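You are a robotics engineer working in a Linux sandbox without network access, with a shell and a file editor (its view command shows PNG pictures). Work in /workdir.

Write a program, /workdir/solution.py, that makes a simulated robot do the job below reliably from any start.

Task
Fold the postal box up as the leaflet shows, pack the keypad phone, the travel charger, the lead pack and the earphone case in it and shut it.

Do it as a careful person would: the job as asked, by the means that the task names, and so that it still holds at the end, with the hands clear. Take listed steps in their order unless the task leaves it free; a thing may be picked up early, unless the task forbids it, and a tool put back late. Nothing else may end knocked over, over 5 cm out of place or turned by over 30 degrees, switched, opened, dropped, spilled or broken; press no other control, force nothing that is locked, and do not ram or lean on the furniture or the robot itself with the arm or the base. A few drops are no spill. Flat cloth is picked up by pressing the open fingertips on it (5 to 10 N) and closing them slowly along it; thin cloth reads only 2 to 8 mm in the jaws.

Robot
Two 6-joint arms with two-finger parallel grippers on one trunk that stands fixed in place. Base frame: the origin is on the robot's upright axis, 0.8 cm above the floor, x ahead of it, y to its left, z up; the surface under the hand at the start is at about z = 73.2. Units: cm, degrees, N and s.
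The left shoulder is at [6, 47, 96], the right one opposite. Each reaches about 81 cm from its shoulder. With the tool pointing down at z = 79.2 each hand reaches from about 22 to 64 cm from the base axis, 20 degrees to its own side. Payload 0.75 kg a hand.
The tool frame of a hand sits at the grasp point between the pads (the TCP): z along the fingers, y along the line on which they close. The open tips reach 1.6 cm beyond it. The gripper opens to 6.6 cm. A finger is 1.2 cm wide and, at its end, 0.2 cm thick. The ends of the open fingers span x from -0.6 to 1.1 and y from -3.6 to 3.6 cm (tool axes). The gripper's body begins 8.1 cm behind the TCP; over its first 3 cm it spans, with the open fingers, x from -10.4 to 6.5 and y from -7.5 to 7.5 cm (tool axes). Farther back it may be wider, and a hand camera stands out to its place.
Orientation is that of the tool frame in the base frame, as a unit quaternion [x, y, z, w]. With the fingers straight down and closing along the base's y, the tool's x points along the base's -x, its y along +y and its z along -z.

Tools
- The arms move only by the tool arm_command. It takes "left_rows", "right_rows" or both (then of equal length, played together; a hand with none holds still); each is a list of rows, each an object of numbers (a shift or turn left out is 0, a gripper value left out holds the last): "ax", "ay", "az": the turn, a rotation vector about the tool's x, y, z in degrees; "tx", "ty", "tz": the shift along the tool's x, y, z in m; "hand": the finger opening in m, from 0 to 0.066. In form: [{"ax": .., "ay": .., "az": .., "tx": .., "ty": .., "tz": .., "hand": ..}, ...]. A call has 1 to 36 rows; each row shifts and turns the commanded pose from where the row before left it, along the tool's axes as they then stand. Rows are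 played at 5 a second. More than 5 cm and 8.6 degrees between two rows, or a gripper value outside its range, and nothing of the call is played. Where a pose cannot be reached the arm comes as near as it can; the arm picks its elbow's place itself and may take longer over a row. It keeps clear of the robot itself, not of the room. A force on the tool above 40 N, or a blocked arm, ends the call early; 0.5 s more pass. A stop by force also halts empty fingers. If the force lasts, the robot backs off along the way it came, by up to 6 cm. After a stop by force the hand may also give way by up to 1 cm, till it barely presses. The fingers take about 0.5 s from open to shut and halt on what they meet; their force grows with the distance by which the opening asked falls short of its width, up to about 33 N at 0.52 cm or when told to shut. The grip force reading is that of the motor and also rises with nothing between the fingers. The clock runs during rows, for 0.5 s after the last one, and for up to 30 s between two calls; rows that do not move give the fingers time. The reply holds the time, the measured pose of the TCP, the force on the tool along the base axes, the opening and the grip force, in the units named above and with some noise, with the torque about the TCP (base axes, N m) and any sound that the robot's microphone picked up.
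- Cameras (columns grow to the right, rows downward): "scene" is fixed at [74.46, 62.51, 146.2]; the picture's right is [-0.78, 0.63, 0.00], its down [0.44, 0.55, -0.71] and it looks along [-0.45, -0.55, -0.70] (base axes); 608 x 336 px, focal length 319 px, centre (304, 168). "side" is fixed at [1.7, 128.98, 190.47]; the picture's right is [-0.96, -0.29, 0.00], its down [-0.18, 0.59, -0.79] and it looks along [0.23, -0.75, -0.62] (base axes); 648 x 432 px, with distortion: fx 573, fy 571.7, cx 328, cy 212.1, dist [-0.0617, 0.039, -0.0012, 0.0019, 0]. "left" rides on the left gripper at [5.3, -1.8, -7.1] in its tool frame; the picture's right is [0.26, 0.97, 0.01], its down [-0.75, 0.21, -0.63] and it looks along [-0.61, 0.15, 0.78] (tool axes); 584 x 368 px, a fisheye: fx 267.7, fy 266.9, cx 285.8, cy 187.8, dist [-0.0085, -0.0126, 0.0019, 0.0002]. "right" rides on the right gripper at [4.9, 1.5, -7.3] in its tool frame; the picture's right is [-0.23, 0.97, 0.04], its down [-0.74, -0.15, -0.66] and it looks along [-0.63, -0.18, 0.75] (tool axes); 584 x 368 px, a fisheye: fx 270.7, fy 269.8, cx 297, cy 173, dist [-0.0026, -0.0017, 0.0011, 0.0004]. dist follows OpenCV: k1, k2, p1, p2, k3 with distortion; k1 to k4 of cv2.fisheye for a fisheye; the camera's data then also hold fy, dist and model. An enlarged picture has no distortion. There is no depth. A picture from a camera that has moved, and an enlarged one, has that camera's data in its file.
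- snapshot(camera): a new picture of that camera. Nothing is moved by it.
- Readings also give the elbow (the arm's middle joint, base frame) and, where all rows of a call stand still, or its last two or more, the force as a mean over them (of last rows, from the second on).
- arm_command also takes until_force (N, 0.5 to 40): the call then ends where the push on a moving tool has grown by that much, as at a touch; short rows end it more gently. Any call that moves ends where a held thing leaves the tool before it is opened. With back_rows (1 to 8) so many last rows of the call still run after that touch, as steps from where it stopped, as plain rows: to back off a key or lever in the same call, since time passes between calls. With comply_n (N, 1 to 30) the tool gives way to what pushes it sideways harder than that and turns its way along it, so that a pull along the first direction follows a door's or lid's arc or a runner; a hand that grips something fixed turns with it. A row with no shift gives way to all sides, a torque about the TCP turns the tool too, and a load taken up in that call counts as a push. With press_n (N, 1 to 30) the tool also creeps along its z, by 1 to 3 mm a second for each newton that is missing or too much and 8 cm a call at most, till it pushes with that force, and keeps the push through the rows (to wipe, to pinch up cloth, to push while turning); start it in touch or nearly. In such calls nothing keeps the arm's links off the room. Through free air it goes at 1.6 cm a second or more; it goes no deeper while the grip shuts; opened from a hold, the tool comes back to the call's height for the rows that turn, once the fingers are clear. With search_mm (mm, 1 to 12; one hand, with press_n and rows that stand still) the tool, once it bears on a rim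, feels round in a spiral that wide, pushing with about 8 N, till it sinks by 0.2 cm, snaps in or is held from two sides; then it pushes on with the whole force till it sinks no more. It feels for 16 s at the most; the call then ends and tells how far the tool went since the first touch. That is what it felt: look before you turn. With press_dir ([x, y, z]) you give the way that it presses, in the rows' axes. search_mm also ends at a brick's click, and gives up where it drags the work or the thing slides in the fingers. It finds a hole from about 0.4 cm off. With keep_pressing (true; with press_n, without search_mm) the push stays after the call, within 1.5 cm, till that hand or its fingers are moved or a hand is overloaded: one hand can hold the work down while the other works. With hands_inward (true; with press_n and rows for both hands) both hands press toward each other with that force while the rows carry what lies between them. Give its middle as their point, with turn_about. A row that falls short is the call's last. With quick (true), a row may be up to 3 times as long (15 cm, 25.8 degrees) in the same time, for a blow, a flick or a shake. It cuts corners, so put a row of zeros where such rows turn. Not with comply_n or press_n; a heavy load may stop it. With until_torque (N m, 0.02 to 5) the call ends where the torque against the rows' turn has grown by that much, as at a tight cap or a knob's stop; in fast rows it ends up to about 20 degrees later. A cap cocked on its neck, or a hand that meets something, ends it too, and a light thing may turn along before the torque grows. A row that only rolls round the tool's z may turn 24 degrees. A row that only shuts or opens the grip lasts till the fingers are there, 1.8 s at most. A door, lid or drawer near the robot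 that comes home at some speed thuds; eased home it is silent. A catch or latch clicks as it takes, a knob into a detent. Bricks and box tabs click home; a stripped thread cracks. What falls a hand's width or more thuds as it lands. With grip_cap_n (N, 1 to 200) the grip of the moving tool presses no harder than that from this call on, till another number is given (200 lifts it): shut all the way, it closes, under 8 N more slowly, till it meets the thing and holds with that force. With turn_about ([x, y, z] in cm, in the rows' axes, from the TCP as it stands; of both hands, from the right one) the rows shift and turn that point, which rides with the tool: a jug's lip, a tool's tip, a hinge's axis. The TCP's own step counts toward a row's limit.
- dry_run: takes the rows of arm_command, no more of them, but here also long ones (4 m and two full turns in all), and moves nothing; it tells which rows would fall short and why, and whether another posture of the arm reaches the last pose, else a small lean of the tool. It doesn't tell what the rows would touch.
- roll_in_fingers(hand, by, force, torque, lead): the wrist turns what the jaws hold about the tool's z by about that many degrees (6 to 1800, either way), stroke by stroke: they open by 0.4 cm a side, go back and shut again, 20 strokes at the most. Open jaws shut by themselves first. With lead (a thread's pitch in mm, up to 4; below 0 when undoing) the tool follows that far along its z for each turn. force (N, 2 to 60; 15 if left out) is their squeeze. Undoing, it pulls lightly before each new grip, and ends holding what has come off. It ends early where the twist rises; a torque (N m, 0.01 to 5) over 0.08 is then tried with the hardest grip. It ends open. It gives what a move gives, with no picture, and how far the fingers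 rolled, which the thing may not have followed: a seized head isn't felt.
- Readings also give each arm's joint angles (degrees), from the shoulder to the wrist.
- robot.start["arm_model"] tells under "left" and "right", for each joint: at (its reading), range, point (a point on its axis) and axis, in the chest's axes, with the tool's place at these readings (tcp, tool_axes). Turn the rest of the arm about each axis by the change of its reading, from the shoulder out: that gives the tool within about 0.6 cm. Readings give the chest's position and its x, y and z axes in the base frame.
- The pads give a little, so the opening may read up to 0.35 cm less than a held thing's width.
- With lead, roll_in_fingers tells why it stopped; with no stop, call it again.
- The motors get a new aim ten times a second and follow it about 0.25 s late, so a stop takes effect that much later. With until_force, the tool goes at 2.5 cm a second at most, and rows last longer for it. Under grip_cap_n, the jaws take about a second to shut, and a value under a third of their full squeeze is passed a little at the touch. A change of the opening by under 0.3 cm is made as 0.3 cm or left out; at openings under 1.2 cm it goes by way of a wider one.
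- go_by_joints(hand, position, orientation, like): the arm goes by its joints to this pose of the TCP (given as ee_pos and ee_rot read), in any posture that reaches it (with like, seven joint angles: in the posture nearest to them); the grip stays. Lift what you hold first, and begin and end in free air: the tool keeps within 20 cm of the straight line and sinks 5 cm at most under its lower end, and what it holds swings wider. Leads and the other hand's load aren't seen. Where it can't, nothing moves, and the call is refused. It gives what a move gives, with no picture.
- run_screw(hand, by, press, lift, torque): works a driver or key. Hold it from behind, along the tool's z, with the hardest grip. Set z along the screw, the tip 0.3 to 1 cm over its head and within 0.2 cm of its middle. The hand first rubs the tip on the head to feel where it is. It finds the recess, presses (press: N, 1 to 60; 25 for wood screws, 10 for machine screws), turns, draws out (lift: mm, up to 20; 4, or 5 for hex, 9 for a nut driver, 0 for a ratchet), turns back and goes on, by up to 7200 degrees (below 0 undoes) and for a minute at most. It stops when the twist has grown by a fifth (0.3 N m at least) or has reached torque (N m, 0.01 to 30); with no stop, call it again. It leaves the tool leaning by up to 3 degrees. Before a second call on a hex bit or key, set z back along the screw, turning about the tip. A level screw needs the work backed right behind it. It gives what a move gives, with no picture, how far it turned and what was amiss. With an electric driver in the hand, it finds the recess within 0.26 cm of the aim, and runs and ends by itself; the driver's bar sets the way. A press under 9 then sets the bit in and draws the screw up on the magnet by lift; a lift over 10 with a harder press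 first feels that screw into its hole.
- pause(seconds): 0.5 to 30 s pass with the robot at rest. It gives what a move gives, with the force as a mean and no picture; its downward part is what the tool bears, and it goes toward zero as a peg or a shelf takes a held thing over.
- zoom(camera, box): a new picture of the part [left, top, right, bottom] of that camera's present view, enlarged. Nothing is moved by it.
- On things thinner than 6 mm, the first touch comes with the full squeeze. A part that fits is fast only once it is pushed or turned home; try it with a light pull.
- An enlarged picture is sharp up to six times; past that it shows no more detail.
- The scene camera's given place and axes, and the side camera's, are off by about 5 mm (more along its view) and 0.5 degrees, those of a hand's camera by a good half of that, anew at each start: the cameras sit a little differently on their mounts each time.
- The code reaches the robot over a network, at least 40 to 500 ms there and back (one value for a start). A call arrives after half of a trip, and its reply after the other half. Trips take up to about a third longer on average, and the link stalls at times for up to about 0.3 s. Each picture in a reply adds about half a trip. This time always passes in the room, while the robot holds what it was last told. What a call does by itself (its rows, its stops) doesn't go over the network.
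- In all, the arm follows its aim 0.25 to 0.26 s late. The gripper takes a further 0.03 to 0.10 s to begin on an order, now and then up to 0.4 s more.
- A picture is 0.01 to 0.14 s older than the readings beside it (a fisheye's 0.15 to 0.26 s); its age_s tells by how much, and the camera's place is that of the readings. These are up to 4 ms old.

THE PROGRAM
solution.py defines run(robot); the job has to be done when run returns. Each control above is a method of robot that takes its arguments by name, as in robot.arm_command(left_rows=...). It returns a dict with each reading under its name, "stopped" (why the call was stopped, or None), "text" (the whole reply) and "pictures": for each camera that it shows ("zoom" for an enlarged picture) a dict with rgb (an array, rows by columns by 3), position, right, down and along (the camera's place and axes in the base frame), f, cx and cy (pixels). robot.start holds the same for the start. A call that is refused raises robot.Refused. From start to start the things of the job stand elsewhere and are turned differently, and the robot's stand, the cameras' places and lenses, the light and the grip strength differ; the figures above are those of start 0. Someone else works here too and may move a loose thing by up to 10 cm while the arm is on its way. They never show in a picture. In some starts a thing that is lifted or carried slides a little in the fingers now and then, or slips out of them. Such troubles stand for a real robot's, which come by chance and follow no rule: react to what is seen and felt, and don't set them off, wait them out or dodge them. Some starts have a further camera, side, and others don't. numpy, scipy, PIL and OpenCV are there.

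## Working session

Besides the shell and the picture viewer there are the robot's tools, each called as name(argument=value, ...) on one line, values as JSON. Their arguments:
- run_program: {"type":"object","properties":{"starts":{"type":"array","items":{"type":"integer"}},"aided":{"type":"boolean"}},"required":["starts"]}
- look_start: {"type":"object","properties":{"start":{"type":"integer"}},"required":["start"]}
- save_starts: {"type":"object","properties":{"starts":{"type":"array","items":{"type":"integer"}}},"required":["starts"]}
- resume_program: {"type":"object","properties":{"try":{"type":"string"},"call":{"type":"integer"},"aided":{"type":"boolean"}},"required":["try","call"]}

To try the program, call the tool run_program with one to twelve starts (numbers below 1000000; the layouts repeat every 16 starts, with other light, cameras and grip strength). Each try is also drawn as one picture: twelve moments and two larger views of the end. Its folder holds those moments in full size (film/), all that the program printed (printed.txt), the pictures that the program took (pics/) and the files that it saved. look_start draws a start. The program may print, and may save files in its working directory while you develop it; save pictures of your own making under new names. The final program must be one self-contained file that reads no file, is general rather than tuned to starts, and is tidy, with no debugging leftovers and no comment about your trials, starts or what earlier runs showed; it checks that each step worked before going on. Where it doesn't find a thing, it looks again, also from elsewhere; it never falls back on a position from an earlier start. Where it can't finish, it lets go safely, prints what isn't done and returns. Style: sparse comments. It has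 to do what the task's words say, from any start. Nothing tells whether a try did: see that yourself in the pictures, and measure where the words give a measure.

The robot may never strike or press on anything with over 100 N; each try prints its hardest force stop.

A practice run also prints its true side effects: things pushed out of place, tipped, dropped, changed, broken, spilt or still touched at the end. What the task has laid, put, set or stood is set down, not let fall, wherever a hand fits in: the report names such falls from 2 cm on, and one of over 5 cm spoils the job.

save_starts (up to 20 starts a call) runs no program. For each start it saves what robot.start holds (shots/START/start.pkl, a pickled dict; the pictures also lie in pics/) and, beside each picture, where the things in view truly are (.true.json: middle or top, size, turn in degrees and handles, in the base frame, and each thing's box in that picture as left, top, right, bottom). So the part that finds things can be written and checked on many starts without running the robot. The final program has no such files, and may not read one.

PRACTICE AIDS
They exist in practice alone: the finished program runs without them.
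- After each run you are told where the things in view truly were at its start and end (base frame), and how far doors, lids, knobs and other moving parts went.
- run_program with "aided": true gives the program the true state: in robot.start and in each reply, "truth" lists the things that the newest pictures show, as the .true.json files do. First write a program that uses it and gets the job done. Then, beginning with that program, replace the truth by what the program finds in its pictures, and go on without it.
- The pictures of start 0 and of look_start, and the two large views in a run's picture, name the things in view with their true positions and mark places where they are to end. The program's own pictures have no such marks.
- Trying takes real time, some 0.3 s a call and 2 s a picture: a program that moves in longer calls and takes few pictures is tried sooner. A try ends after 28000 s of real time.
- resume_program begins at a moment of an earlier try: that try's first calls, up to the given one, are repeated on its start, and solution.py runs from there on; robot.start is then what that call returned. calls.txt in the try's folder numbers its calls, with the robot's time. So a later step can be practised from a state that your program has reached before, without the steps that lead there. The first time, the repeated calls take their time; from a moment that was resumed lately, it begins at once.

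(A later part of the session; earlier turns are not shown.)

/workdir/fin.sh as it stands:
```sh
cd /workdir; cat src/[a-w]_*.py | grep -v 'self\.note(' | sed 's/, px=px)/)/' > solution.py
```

run_program(starts=[1214,1207,1217,1209,1212,1200], aided=true)

```text
start 1214: the program ran to its end; ended at 1737 s after 982 calls; force stops 0; side effects: none; picture: runs/106_start1214/film.png
truly, at the start (base frame, cm): postal box middle [47.6, 4.5, 73.5], turned 165.0 degrees; keypad phone middle [43.6, 33.7, 74.2], turned 157.0 degrees; postal box inside top [47.6, 4.3, 73.6], turned 165.0 degrees; travel charger middle [32.0, -36.0, 74.5], turned -7.0 degrees; lead pack middle [55.1, 33.1, 74.3], turned 44.0 degrees; earphone case middle [56.2, -37.5, 74.5], turned 32.0 degrees; postal box right front ear middle [37.5, 18.9, 73.5], turned to -0.0 degrees (shut 90.0, open 0.0); postal box right side middle [34.5, 8.1, 73.5], turned to 0.0 degrees (shut 90.0, open 0.0); postal box front wall middle [50.6, 15.2, 73.5], turned to -0.0 degrees (shut 90.0, open 0.0); postal box wall top middle [51.3, 17.9, 73.5], turned to -0.0 degrees (shut 90.0, open 0.0); postal box inner wall middle [52.0, 20.5, 73.5], turned to -0.0 degrees (shut 90.0, open 0.0); postal box right back ear middle [31.6, -2.6, 73.5], turned to 0.0 degrees (shut 90.0, open 0.0); postal box back wall middle [44.7, -6.3, 73.5], turned to -0.0 degrees (shut 90.0, open 0.0); postal box right lid wing middle [29.7, -13.5, 73.5], turned to 0.0 degrees (shut 90.0, open 0.0); postal box left front ear middle [63.7, 11.7, 73.5], turned to -0.0 degrees (shut 90.0, open 0.0); postal box lid middle [41.9, -16.5, 73.5], turned to 0.0 degrees (shut 90.0, open 0.0)
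truly, at the end (base frame, cm): postal box middle [45.7, -4.3, 73.5], turned 168.0 degrees; keypad phone middle [48.7, -9.3, 74.5], turned -102.0 degrees; postal box inside top [45.7, -4.5, 73.6], turned 168.0 degrees; lead pack middle [50.8, -2.3, 74.6], turned -102.0 degrees; earphone case middle [39.2, -6.8, 74.8], turned -13.0 degrees; postal box right back ear middle [35.7, -10.7, 76.0], turned to 89.4 degrees (shut 90.0, open 0.0); postal box back wall middle [43.9, -12.9, 76.0], turned to 87.6 degrees (shut 90.0, open 0.0); postal box left back ear middle [52.2, -14.2, 76.0], turned to 89.5 degrees (shut 90.0, open 0.0); postal box lid middle [45.6, -5.0, 78.1], turned to 94.7 degrees (shut 90.0, open 0.0); postal box right lid wing middle [35.3, -2.5, 76.2], turned to 94.4 degrees (shut 90.0, open 0.0); postal box right side middle [34.8, -1.9, 76.0], turned to 89.6 degrees (shut 90.0, open 0.0); postal box wall top middle [47.5, 3.9, 78.5], turned to 79.7 degrees (shut 90.0, open 0.0); postal box front wall middle [47.6, 4.2, 76.0], turned to 89.5 degrees (shut 90.0, open 0.0); postal box inner wall middle [47.4, 3.5, 76.1], turned to 99.4 degrees (shut 90.0, open 0.0); postal box left lid wing middle [56.0, -7.0, 76.2], turned to 92.3 degrees (shut 90.0, open 0.0); postal box left side middle [56.6, -6.7, 76.0], turned to 89.8 degrees (shut 90.0, open 0.0)
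truly, parts that move: postal box right front ear turns from 90 (shut) to 0 (open) degrees: -0 at the start, -78.9 to 169.1 on the way, 89.6 at the end; postal box right side turns from 90 (shut) to 0 (open) degrees: 0 at the start, 0 to 161.4 on the way, 89.6 at the end; postal box front wall turns from 90 (shut) to 0 (open) degrees: -0 at the start, -0 to 90.8 on the way, 89.5 at the end; postal box wall top turns from 90 (shut) to 0 (open) degrees: -0 at the start, -0 to 98 on the way, 79.7 at the end; postal box inner wall turns from 90 (shut) to 0 (open) degrees: -0 at the start, -0 to 111.4 on the way, 99.4 at the end; postal box right back ear turns from 90 (shut) to 0 (open) degrees: 0 at the start, -78.9 to 172 on the way, 89.4 at the end; postal box back wall turns from 90 (shut) to 0 (open) degrees: -0 at the start, -0.4 to 91.4 on the way, 87.6 at the end; postal box right lid wing turns from 90 (shut) to 0 (open) degrees: 0 at the start, 0 to 170.1 on the way, 94.4 at the end

start 1207: the program ran to its end; ended at 1907 s after 1165 calls; force stops 0; side effects: none; picture: runs/106_start1207/film.png
truly, at the start (base frame, cm): postal box middle [40.8, -4.3, 74.8], turned 177.0 degrees; keypad phone middle [38.4, 22.9, 75.4], turned -122.0 degrees; postal box inside top [40.8, -4.5, 74.9], turned 177.0 degrees; travel charger middle [61.0, 7.6, 75.7], turned 135.0 degrees; lead pack middle [33.0, -45.4, 75.6], turned -12.0 degrees; earphone case middle [49.0, -43.4, 75.6], turned 149.0 degrees; postal box right front ear middle [27.8, 7.7, 74.8], turned to -0.0 degrees (shut 90.0, open 0.0); postal box front wall middle [41.4, 6.8, 74.8], turned to -0.0 degrees (shut 90.0, open 0.0); postal box wall top middle [41.6, 9.6, 74.8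], turned to -0.0 degrees (shut 90.0, open 0.0); postal box inner wall middle [41.7, 12.3, 74.8], turned to -0.0 degrees (shut 90.0, open 0.0); postal box lid flap middle [39.0, -36.2, 74.8], turned to 0.0 degrees (shut 90.0, open 0.0); postal box lid middle [39.5, -26.0, 74.8], turned to 0.0 degrees (shut 90.0, open 0.0); postal box right side middle [27.2, -3.6, 74.8], turned to 0.0 degrees (shut 90.0, open 0.0); postal box left lid wing middle [52.1, -27.1, 74.8], turned to 0.0 degrees (shut 90.0, open 0.0); postal box right lid wing middle [26.9, -25.6, 74.8], turned to 0.0 degrees (shut 90.0, open 0.0); postal box back wall middle [40.2, -15.4, 74.8], turned to -0.0 degrees (shut 90.0, open 0.0)
truly, at the end (base frame, cm): postal box middle [47.6, -6.8, 74.8], turned 145.0 degrees; keypad phone middle [48.7, -13.1, 75.7], turned 55.0 degrees; postal box inside top [47.5, -7.0, 74.9], turned 145.0 degrees; travel charger middle [45.2, -1.1, 76.0], turned 55.0 degrees; lead pack middle [52.1, -7.0, 75.9], turned -125.0 degrees; earphone case middle [40.6, -6.9, 75.9], turned -35.0 degrees; postal box back wall middle [42.6, -14.0, 77.2], turned to 88.4 degrees (shut 90.0, open 0.0); postal box left back ear middle [49.7, -18.5, 77.2], turned to 89.5 degrees (shut 90.0, open 0.0); postal box right back ear middle [35.9, -8.8, 77.2], turned to 90.7 degrees (shut 90.0, open 0.0); postal box lid middle [47.2, -7.4, 79.3], turned to 93.9 degrees (shut 90.0, open 0.0); postal box left lid wing middle [56.1, -13.3, 77.4], turned to 89.4 degrees (shut 90.0, open 0.0); postal box left side middle [56.7, -13.2, 77.2], turned to 89.9 degrees (shut 90.0, open 0.0); postal box right lid wing middle [38.5, -1.0, 77.4], turned to 87.9 degrees (shut 90.0, open 0.0); postal box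 right side middle [38.4, -0.4, 77.2], turned to 89.6 degrees (shut 90.0, open 0.0); postal box wall top middle [52.4, 0.0, 79.7], turned to 80.7 degrees (shut 90.0, open 0.0); postal box lid flap middle [51.9, -0.7, 77.0], turned to 86.0 degrees (shut 90.0, open 0.0)
truly, parts that move: postal box right front ear turns from 90 (shut) to 0 (open) degrees: -0 at the start, -78 to 167.9 on the way, 89.6 at the end; postal box front wall turns from 90 (shut) to 0 (open) degrees: -0 at the start, -0 to 90.8 on the way, 89.5 at the end; postal box wall top turns from 90 (shut) to 0 (open) degrees: -0 at the start, -1.3 to 97.6 on the way, 80.7 at the end; postal box inner wall turns from 90 (shut) to 0 (open) degrees: -0 at the start, -0.9 to 110.4 on the way, 98.4 at the end; postal box lid flap turns from 90 (shut) to 0 (open) degrees: 0 at the start, 0 to 120.6 on the way, 86 at the end; postal box lid turns from 90 (shut) to 0 (open) degrees: 0 at the start, -1.8 to 93.9 on the way, 93.9 at the end; postal box right side turns from 90 (shut) to 0 (open) degrees: 0 at the start, 0 to 160.8 on the way, 89.6 at the end; postal box left lid wing turns from 90 (shut) to 0 (open) degrees: 0 at the start, 0 to 172 on the way, 89.4 at the end

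start 1217: the program ran to its end; ended at 1937 s after 940 calls; force stops 0; side effects: none; picture: runs/106_start1217/film.png
truly, at the start (base frame, cm): postal box middle [44.1, -1.0, 75.1], turned -172.0 degrees; keypad phone middle [52.6, -42.3, 75.7], turned -91.0 degrees; postal box inside top [44.2, -1.2, 75.2], turned -172.0 degrees; travel charger middle [38.2, 28.1, 76.0], turned 116.0 degrees; lead pack middle [28.1, 26.5, 75.9], turned -83.0 degrees; earphone case middle [67.6, -35.4, 75.9], turned -66.0 degrees; postal box right lid wing middle [34.6, -24.5, 75.1], turned to 0.0 degrees (shut 90.0, open 0.0); postal box right back ear middle [32.2, -13.8, 75.1], turned to 0.0 degrees (shut 90.0, open 0.0); postal box lid middle [47.1, -22.5, 75.1], turned to 0.0 degrees (shut 90.0, open 0.0); postal box back wall middle [45.6, -12.0, 75.1], turned to -0.0 degrees (shut 90.0, open 0.0); postal box right front ear middle [29.2, 8.3, 75.1], turned to -0.0 degrees (shut 90.0, open 0.0); postal box wall top middle [42.3, 12.8, 75.1], turned to -0.0 degrees (shut 90.0, open 0.0); postal box front wall middle [42.7, 10.0, 75.1], turned to -0.0 degrees (shut 90.0, open 0.0); postal box inner wall middle [41.9, 15.5, 75.1], turned to -0.0 degrees (shut 90.0, open 0.0); postal box lid flap middle [48.4, -32.6, 75.1], turned to 0.0 degrees (shut 90.0, open 0.0); postal box right side middle [30.7, -2.8, 75.1], turned to 0.0 degrees (shut 90.0, open 0.0)
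truly, at the end (base frame, cm): postal box middle [44.2, -0.1, 75.1], turned -177.0 degrees; keypad phone middle [48.2, -4.1, 76.0], turned 93.0 degrees; postal box inside top [44.2, -0.2, 75.2], turned -177.0 degrees; travel charger middle [39.0, 3.2, 76.3], turned -87.0 degrees; lead pack middle [48.2, 3.0, 76.2], turned 93.0 degrees; earphone case middle [38.4, -4.0, 76.2], turned 4.0 degrees; postal box right back ear middle [36.3, -8.9, 77.5], turned to 89.4 degrees (shut 90.0, open 0.0); postal box wall top middle [43.7, 8.3, 80.1], turned to 80.1 degrees (shut 90.0, open 0.0); postal box back wall middle [44.7, -8.8, 77.6], turned to 87.6 degrees (shut 90.0, open 0.0); postal box front wall middle [43.7, 8.6, 77.6], turned to 89.5 degrees (shut 90.0, open 0.0); postal box inner wall middle [43.8, 7.9, 77.7], turned to 98.9 degrees (shut 90.0, open 0.0); postal box lid flap middle [43.8, 7.5, 77.3], turned to 85.0 degrees (shut 90.0, open 0.0); postal box right lid wing middle [33.5, -1.1, 77.7], turned to 88.9 degrees (shut 90.0, open 0.0); postal box left back ear middle [53.0, -7.9, 77.5], turned to 89.5 degrees (shut 90.0, open 0.0); postal box right side middle [33.1, -0.7, 77.6], turned to 89.8 degrees (shut 90.0, open 0.0); postal box lid middle [44.3, -0.8, 79.7], turned to 94.7 degrees (shut 90.0, open 0.0)
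truly, parts that move: postal box right lid wing turns from 90 (shut) to 0 (open) degrees: 0 at the start, 0 to 167.9 on the way, 88.9 at the end; postal box right back ear turns from 90 (shut) to 0 (open) degrees: 0 at the start, -78.7 to 167.7 on the way, 89.4 at the end; postal box lid turns from 90 (shut) to 0 (open) degrees: 0 at the start, -0.3 to 94.7 on the way, 94.7 at the end; postal box back wall turns from 90 (shut) to 0 (open) degrees: -0 at the start, -0.1 to 90.5 on the way, 87.6 at the end; postal box right front ear turns from 90 (shut) to 0 (open) degrees: -0 at the start, -78.7 to 172 on the way, 89.6 at the end; postal box wall top turns from 90 (shut) to 0 (open) degrees: -0 at the start, -0 to 98.9 on the way, 80.1 at the end; postal box front wall turns from 90 (shut) to 0 (open) degrees: -0 at the start, -0 to 91.2 on the way, 89.5 at the end; postal box inner wall turns from 90 (shut) to 0 (open) degrees: -0 at the start, -0 to 111.4 on the way, 98.9 at the end

start 1209: the program ran to its end; ended at 1825 s after 1078 calls; force stops 0; side effects: none; picture: runs/106_start1209/film.png
truly, at the start (base frame, cm): postal box middle [32.4, 2.6, 74.9], turned -164.0 degrees; keypad phone middle [37.2, -42.5, 75.6], turned -108.0 degrees; postal box inside top [32.5, 2.4, 75.1], turned -164.0 degrees; travel charger middle [55.5, -36.1, 75.8], turned 128.0 degrees; lead pack middle [26.9, 40.3, 75.9], turned -109.0 degrees; earphone case middle [42.4, 24.5, 75.8], turned 56.0 degrees; postal box lid middle [38.5, -18.3, 74.9], turned to 0.0 degrees (shut 90.0, open 0.0); postal box lid flap middle [41.3, -28.1, 74.9], turned to 0.0 degrees (shut 90.0, open 0.0); postal box right lid wing middle [26.5, -22.1, 74.9], turned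 to 0.0 degrees (shut 90.0, open 0.0); postal box back wall middle [35.5, -8.1, 74.9], turned to -0.0 degrees (shut 90.0, open 0.0); postal box front wall middle [29.3, 13.2, 74.9], turned to -0.0 degrees (shut 90.0, open 0.0); postal box wall top middle [28.6, 15.9, 74.9], turned to -0.0 degrees (shut 90.0, open 0.0); postal box inner wall middle [27.8, 18.6, 74.9], turned to -0.0 degrees (shut 90.0, open 0.0); postal box left lid wing middle [50.7, -15.1, 74.9], turned to 0.0 degrees (shut 90.0, open 0.0); postal box right back ear middle [22.4, -11.9, 74.9], turned to 0.0 degrees (shut 90.0, open 0.0); postal box left front ear middle [42.4, 17.1, 74.9], turned to -0.0 degrees (shut 90.0, open 0.0)
truly, at the end (base frame, cm): postal box middle [32.9, 7.3, 74.9], turned -177.0 degrees; keypad phone middle [36.8, 3.1, 75.9], turned 92.0 degrees; postal box inside top [33.0, 7.1, 75.1], turned -177.0 degrees; travel charger middle [27.5, 10.2, 76.1], turned 92.0 degrees; lead pack middle [36.8, 10.2, 76.2], turned 93.0 degrees; earphone case middle [27.3, 3.6, 76.1], turned -178.0 degrees; postal box wall top middle [32.5, 15.6, 79.9], turned to 79.5 degrees (shut 90.0, open 0.0); postal box front wall middle [32.5, 15.9, 77.4], turned to 89.5 degrees (shut 90.0, open 0.0); postal box inner wall middle [32.5, 15.2, 77.6], turned to 99.5 degrees (shut 90.0, open 0.0); postal box lid flap middle [32.6, 14.8, 77.2], turned to 85.5 degrees (shut 90.0, open 0.0); postal box lid middle [33.0, 6.6, 79.5], turned to 94.3 degrees (shut 90.0, open 0.0); postal box left side middle [44.1, 7.8, 77.4], turned to 89.6 degrees (shut 90.0, open 0.0); postal box right side middle [21.8, 6.7, 77.4], turned to 89.6 degrees (shut 90.0, open 0.0); postal box right lid wing middle [22.3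, 6.3, 77.6], turned to 91.9 degrees (shut 90.0, open 0.0); postal box left lid wing middle [43.6, 7.4, 77.6], turned to 90.9 degrees (shut 90.0, open 0.0); postal box back wall middle [33.4, -1.5, 77.4], turned to 87.9 degrees (shut 90.0, open 0.0)
truly, parts that move: postal box lid turns from 90 (shut) to 0 (open) degrees: 0 at the start, -0.4 to 94.3 on the way, 94.3 at the end; postal box lid flap turns from 90 (shut) to 0 (open) degrees: 0 at the start, 0 to 128.6 on the way, 85.5 at the end; postal box right lid wing turns from 90 (shut) to 0 (open) degrees: 0 at the start, 0 to 170.7 on the way, 91.9 at the end; postal box back wall turns from 90 (shut) to 0 (open) degrees: -0 at the start, -0.1 to 90.6 on the way, 87.9 at the end; postal box front wall turns from 90 (shut) to 0 (open) degrees: -0 at the start, -0 to 90.9 on the way, 89.5 at the end; postal box wall top turns from 90 (shut) to 0 (open) degrees: -0 at the start, -0.5 to 98 on the way, 79.5 at the end; postal box inner wall turns from 90 (shut) to 0 (open) degrees: -0 at the start, -0.2 to 111.3 on the way, 99.5 at the end; postal box left lid wing turns from 90 (shut) to 0 (open) degrees: 0 at the start, 0 to 172 on the way, 90.9 at the end

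start 1212: the program ran to its end; ended at 1816 s after 1198 calls; force stops 0; side effects: none; picture: runs/106_start1212/film.png
truly, at the start (base frame, cm): postal box middle [42.2, -2.1, 73.6], turned -176.0 degrees; keypad phone middle [43.6, 25.2, 74.2], turned 86.0 degrees; postal box inside top [42.2, -2.2, 73.7], turned -176.0 degrees; travel charger middle [47.7, -45.6, 74.5], turned 55.0 degrees; lead pack middle [63.3, 21.8, 74.5], turned -115.0 degrees; earphone case middle [59.1, -34.2, 74.4], turned -70.0 degrees; postal box right front ear middle [27.9, 8.3, 73.6], turned to -0.0 degrees (shut 90.0, open 0.0); postal box front wall middle [41.5, 9.0, 73.6], turned to -0.0 degrees (shut 90.0, open 0.0); postal box wall top middle [41.3, 11.8, 73.6], turned to -0.0 degrees (shut 90.0, open 0.0); postal box inner wall middle [41.2, 14.6, 73.6], turned to -0.0 degrees (shut 90.0, open 0.0); postal box right side middle [28.6, -2.9, 73.6], turned to 0.0 degrees (shut 90.0, open 0.0); postal box right lid wing middle [31.0, -24.8, 73.6], turned to 0.0 degrees (shut 90.0, open 0.0); postal box lid middle [43.5, -23.7, 73.6], turned to 0.0 degrees (shut 90.0, open 0.0); postal box right back ear middle [29.3, -13.9, 73.6], turned to 0.0 degrees (shut 90.0, open 0.0); postal box back wall middle [42.9, -13.2, 73.6], turned to -0.0 degrees (shut 90.0, open 0.0); postal box left front ear middle [55.1, 10.0, 73.6], turned to -0.0 degrees (shut 90.0, open 0.0)
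truly, at the end (base frame, cm): postal box middle [44.0, -1.7, 73.6], turned 173.0 degrees; keypad phone middle [46.7, -6.1, 74.5], turned -96.0 degrees; postal box inside top [44.0, -1.9, 73.7], turned 173.0 degrees; travel charger middle [39.2, 2.0, 74.8], turned -97.0 degrees; lead pack middle [48.9, 0.6, 74.8], turned -97.0 degrees; earphone case middle [37.4, -5.0, 74.7], turned 172.0 degrees; postal box right back ear middle [34.6, -8.9, 76.0], turned to 89.5 degrees (shut 90.0, open 0.0); postal box back wall middle [42.9, -10.4, 76.0], turned to 87.6 degrees (shut 90.0, open 0.0); postal box right front ear middle [36.9, 7.6, 76.0], turned to 89.6 degrees (shut 90.0, open 0.0); postal box wall top middle [45.1, 6.6, 78.5], turned to 79.6 degrees (shut 90.0, open 0.0); postal box left back ear middle [51.3, -11.1, 76.0], turned to 89.5 degrees (shut 90.0, open 0.0); postal box front wall middle [45.1, 6.9, 76.0], turned to 89.5 degrees (shut 90.0, open 0.0); postal box inner wall middle [45.1, 6.2, 76.2], turned to 99.5 degrees (shut 90.0, open 0.0); postal box lid flap middle [45.0, 5.8, 75.8], turned to 85.0 degrees (shut 90.0, open 0.0); postal box lid middle [43.9, -2.4, 78.1], turned to 94.7 degrees (shut 90.0, open 0.0); postal box right lid wing middle [33.3, -0.8, 76.2], turned to 88.4 degrees (shut 90.0, open 0.0)
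truly, parts that move: postal box right front ear turns from 90 (shut) to 0 (open) degrees: -0 at the start, -78.1 to 170.3 on the way, 89.6 at the end; postal box front wall turns from 90 (shut) to 0 (open) degrees: -0 at the start, -0.1 to 90.8 on the way, 89.5 at the end; postal box wall top turns from 90 (shut) to 0 (open) degrees: -0 at the start, -0.3 to 98.2 on the way, 79.6 at the end; postal box inner wall turns from 90 (shut) to 0 (open) degrees: -0 at the start, -0.2 to 111.3 on the way, 99.5 at the end; postal box right side turns from 90 (shut) to 0 (open) degrees: 0 at the start, 0 to 160.9 on the way, 89.6 at the end; postal box right lid wing turns from 90 (shut) to 0 (open) degrees: 0 at the start, 0 to 167.2 on the way, 88.4 at the end; postal box lid turns from 90 (shut) to 0 (open) degrees: 0 at the start, -0.4 to 94.8 on the way, 94.7 at the end; postal box right back ear turns from 90 (shut) to 0 (open) degrees: 0 at the start, -78.1 to 172 on the way, 89.5 at the end

start 1200: the program ran to its end; ended at 1801 s after 1123 calls; force stops 0; side effects: none; picture: runs/106_start1200/film.png
truly, at the start (base frame, cm): postal box middle [42.2, -13.6, 73.3], turned -3.0 degrees; keypad phone middle [62.6, 30.7, 74.0], turned 178.0 degrees; postal box inside top [42.3, -13.4, 73.5], turned -3.0 degrees; travel charger middle [32.8, 31.3, 74.2], turned -72.0 degrees; lead pack middle [48.9, -38.0, 74.2], turned -176.0 degrees; earphone case middle [39.4, -38.6, 74.2], turned 81.0 degrees; postal box lid middle [43.5, 8.1, 73.3], turned to 0.0 degrees (shut 90.0, open 0.0); postal box lid flap middle [44.1, 18.2, 73.3], turned to 0.0 degrees (shut 90.0, open 0.0); postal box left lid wing middle [30.9, 9.1, 73.3], turned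 to 0.0 degrees (shut 90.0, open 0.0); postal box back wall middle [42.9, -2.5, 73.3], turned to -0.0 degrees (shut 90.0, open 0.0); postal box right lid wing middle [56.1, 7.7, 73.3], turned to 0.0 degrees (shut 90.0, open 0.0); postal box left back ear middle [29.3, -1.8, 73.3], turned to 0.0 degrees (shut 90.0, open 0.0); postal box right back ear middle [56.4, -3.3, 73.3], turned to 0.0 degrees (shut 90.0, open 0.0); postal box front wall middle [41.6, -24.7, 73.3], turned to -0.0 degrees (shut 90.0, open 0.0); postal box wall top middle [41.5, -27.5, 73.3], turned to -0.0 degrees (shut 90.0, open 0.0); postal box left front ear middle [28.0, -24.1, 73.3], turned to -0.0 degrees (shut 90.0, open 0.0)
truly, at the end (base frame, cm): postal box middle [39.2, 3.0, 73.3], turned -29.0 degrees; keypad phone middle [38.1, 8.7, 74.3], turned 61.0 degrees; postal box inside top [39.3, 3.2, 73.5], turned -29.0 degrees; travel charger middle [41.5, -1.9, 74.5], turned 61.0 degrees; lead pack middle [33.8, 2.3, 74.5], turned 60.0 degrees; earphone case middle [46.0, 3.4, 74.5], turned -29.0 degrees; postal box left back ear middle [35.9, 14.4, 75.8], turned to 90.8 degrees (shut 90.0, open 0.0); postal box left lid wing middle [30.0, 8.6, 76.0], turned to 88.8 degrees (shut 90.0, open 0.0); postal box left side middle [29.4, 8.5, 75.8], turned to 89.6 degrees (shut 90.0, open 0.0); postal box back wall middle [43.4, 10.7, 75.8], turned to 88.4 degrees (shut 90.0, open 0.0); postal box right front ear middle [42.3, -8.3, 75.8], turned to 89.6 degrees (shut 90.0, open 0.0); postal box wall top middle [35.1, -4.3, 78.3], turned to 79.5 degrees (shut 90.0, open 0.0); postal box front wall middle [35.0, -4.5, 75.8], turned to 89.5 degrees (shut 90.0, open 0.0); postal box lid middle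 [39.5, 3.6, 77.9], turned to 93.9 degrees (shut 90.0, open 0.0); postal box inner wall middle [35.3, -3.9, 75.9], turned to 99.6 degrees (shut 90.0, open 0.0); postal box lid flap middle [35.5, -3.6, 75.5], turned to 86.0 degrees (shut 90.0, open 0.0)
truly, parts that move: postal box lid turns from 90 (shut) to 0 (open) degrees: 0 at the start, -0.4 to 93.9 on the way, 93.9 at the end; postal box lid flap turns from 90 (shut) to 0 (open) degrees: 0 at the start, 0 to 123.6 on the way, 86 at the end; postal box left lid wing turns from 90 (shut) to 0 (open) degrees: 0 at the start, 0 to 167.5 on the way, 88.8 at the end; postal box back wall turns from 90 (shut) to 0 (open) degrees: -0 at the start, -0.1 to 90.7 on the way, 88.4 at the end; postal box right lid wing turns from 90 (shut) to 0 (open) degrees: 0 at the start, 0 to 170.5 on the way, 90.5 at the end; postal box left back ear turns from 90 (shut) to 0 (open) degrees: 0 at the start, -78.4 to 172 on the way, 90.8 at the end; postal box right back ear turns from 90 (shut) to 0 (open) degrees: 0 at the start, -78.9 to 170.1 on the way, 89.5 at the end; postal box front wall turns from 90 (shut) to 0 (open) degrees: -0 at the start, -0 to 90.7 on the way, 89.5 at the end
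```

```bash
cd /workdir; for r in runs/106*; do echo == $r; grep -n "trying\|UNSURE\|TEXT\|Error\|not done" $r/dev.txt | cut -c1-150 | head -8; grep "  item" $r/dev.txt | awk '{printf "%s ", $6}'; echo; done; python3 lifts.py runs/106* | awk '{c[$3" "$5]++} END {for (k in c) if (c[k]>1) print k, c[k]}' | sort
```

```text
== runs/106_start1200
2 2 2 2 2 2 2 2 2 2 2 2 2 2 2 
== runs/106_start1207
87:  look 382 [ 44.  -11.2] 152.0 d0.06 ag0.91 UNSURE back ear+=80/93! side+=82/83
157:  TEXT 598 left hand   row 7 (row 7: joint 2 at its end (1 is at the shoulder); short by 1.0 cm and 1.0 degrees)
176:  look 684 [50.1  4.8] 151.0 d0.66 ag0.73 UNSURE wing+=-1/6!
177:  look 688 [50.1  4.8] 151.0 d0.65 ag0.78 UNSURE wing+=-2/6!
178:  look 692 [50.1  4.9] 151.0 d0.64 ag0.80 UNSURE wing+=-2/6!
182:  look 707 [50.4  4.9] 150.0 d0.68 ag0.75 UNSURE wing+=31/36! inner=95/99!
183:  look 711 [50.4  4.9] 150.0 d0.67 ag0.79 UNSURE wing+=31/36! inner=95/99!
184:  look 715 [50.4  4.9] 150.0 d0.66 ag0.80 UNSURE wing+=31/36! inner=95/99!
2 2 3 2 2 2 2 2 2 2 2 2 2 2 2 2 
== runs/106_start1209
234:  look 816 [36.5 19.5] -178.0 d0.11 ag0.91 UNSURE back=17/13 lid=-6/-0! inner=95/100! rim=84/80!
305:  look 1072 [33.   7.4] -177.0 d0.13 ag0.69 UNSURE back=89/88 lid=78/94! rim=84/80! inner=95/100!
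2 2 2 2 8 2 2 2 2 2 2 2 2 2 2 
== runs/106_start1212
2 2 2 2 2 2 2 2 2 2 2 2 2 2 2 2 2 2 
== runs/106_start1214
2 2 2 2 2 2 2 2 2 2 2 2 2 2 2 
== runs/106_start1217
2 2 2 2 2 2 2 2 2 2 2 2 2 
200 flap 2
200 front 2
200 side+ 2
200 side- 2
200 wing+ 2
207 flap 2
207 front 3
207 wing+ 2
207 wing- 2
209 flap 2
209 front 2
209 side+ 3
209 wing- 2
212 front 2
212 side+ 4
212 wing+ 2
214 side+ 2
217 front 2
217 side+ 2
217 side- 2
```

```bash
cd /workdir; bash fin.sh; diff old/solution_105.py solution.py; grep -c "truth\|pickle\|open(" solution.py; python3 -c "import solution; print('ok')"
```

```text
135a136,141
> def spaced_on(outline, count):
>     ring = np.vstack([outline, outline[:1]])
>     way = np.r_[0, np.cumsum(norm(np.diff(ring, axis=0)))]
>     return vec(*(np.interp(np.arange(count) / count, way / way[-1], column) for column in ring.T))
> 
> 
384c390
<     'earphone case': ((5.65, 5.05, 2.05), lambda r, g, b, pale: (b > 1.65 * r + 6) & (b > 1.3 * g)),
---
>     'earphone case': ((5.65, 5.05, 2.05), lambda r, g, b, pale: (b - r > np.minimum(0.65 * r + 6, 30)) & (b - g > np.minimum(0.3 * g, 17))),
827,828c833,835
<         marked = ITEMS[item.name][1](*cv2.split(self.colour), self.pale)
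<         return sample(np.float32(marked), self.pixels(item.corners(-1))).all()
---
>         """Whether the thing's colour, or a glare, is where its top should be."""
>         marked = ITEMS[item.name][1](*cv2.split(self.colour), self.pale) | (self.pale > 0.5)
>         return sample(np.float32(marked), self.pixels(spaced_on(item.corners(-1), 12))).mean() > 0.7
844c851
<                 around = vec(*(hull + 0.3 * unit(hull - hull.mean(0))).T, level + 0.8)
---
>                 around = vec(*spaced_on(raised + 0.3 * unit(raised - raised.mean(0)), 32).T, level + 0.85 * size[2])
1542c1549
<             if name in self.items and found(self.peek(self.items[name].corners(1), 20, 29, 20 + 4 * attempt)):
---
>             if name in self.items and found(self.peek(spaced_on(self.items[name].corners(1), 24), 20, 29, 20 + 4 * attempt)):
1611c1618,1619
<         if not seen or gap(item.place, self.items[item.name].place)[0] > 1.2:
---
>         far, wide = gap(item.place, self.items[item.name].place)
>         if not seen or far > 1.2 or 15 < wide % 90 < 75:
2053,2057c2061,2064
<             for _ in range(4):
<                 if not self.check_packed(name):
<                     self.attempt(self.put, Put(self.items[name], self.slot(self.items[name])))
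<                 else:
<                     break
---
>             tries = 0
>             while not self.check_packed(name) and tries < 4:
>                 self.attempt(self.put, Put(self.items[name], self.slot(self.items[name])))
>                 tries += 1
0
ok
```

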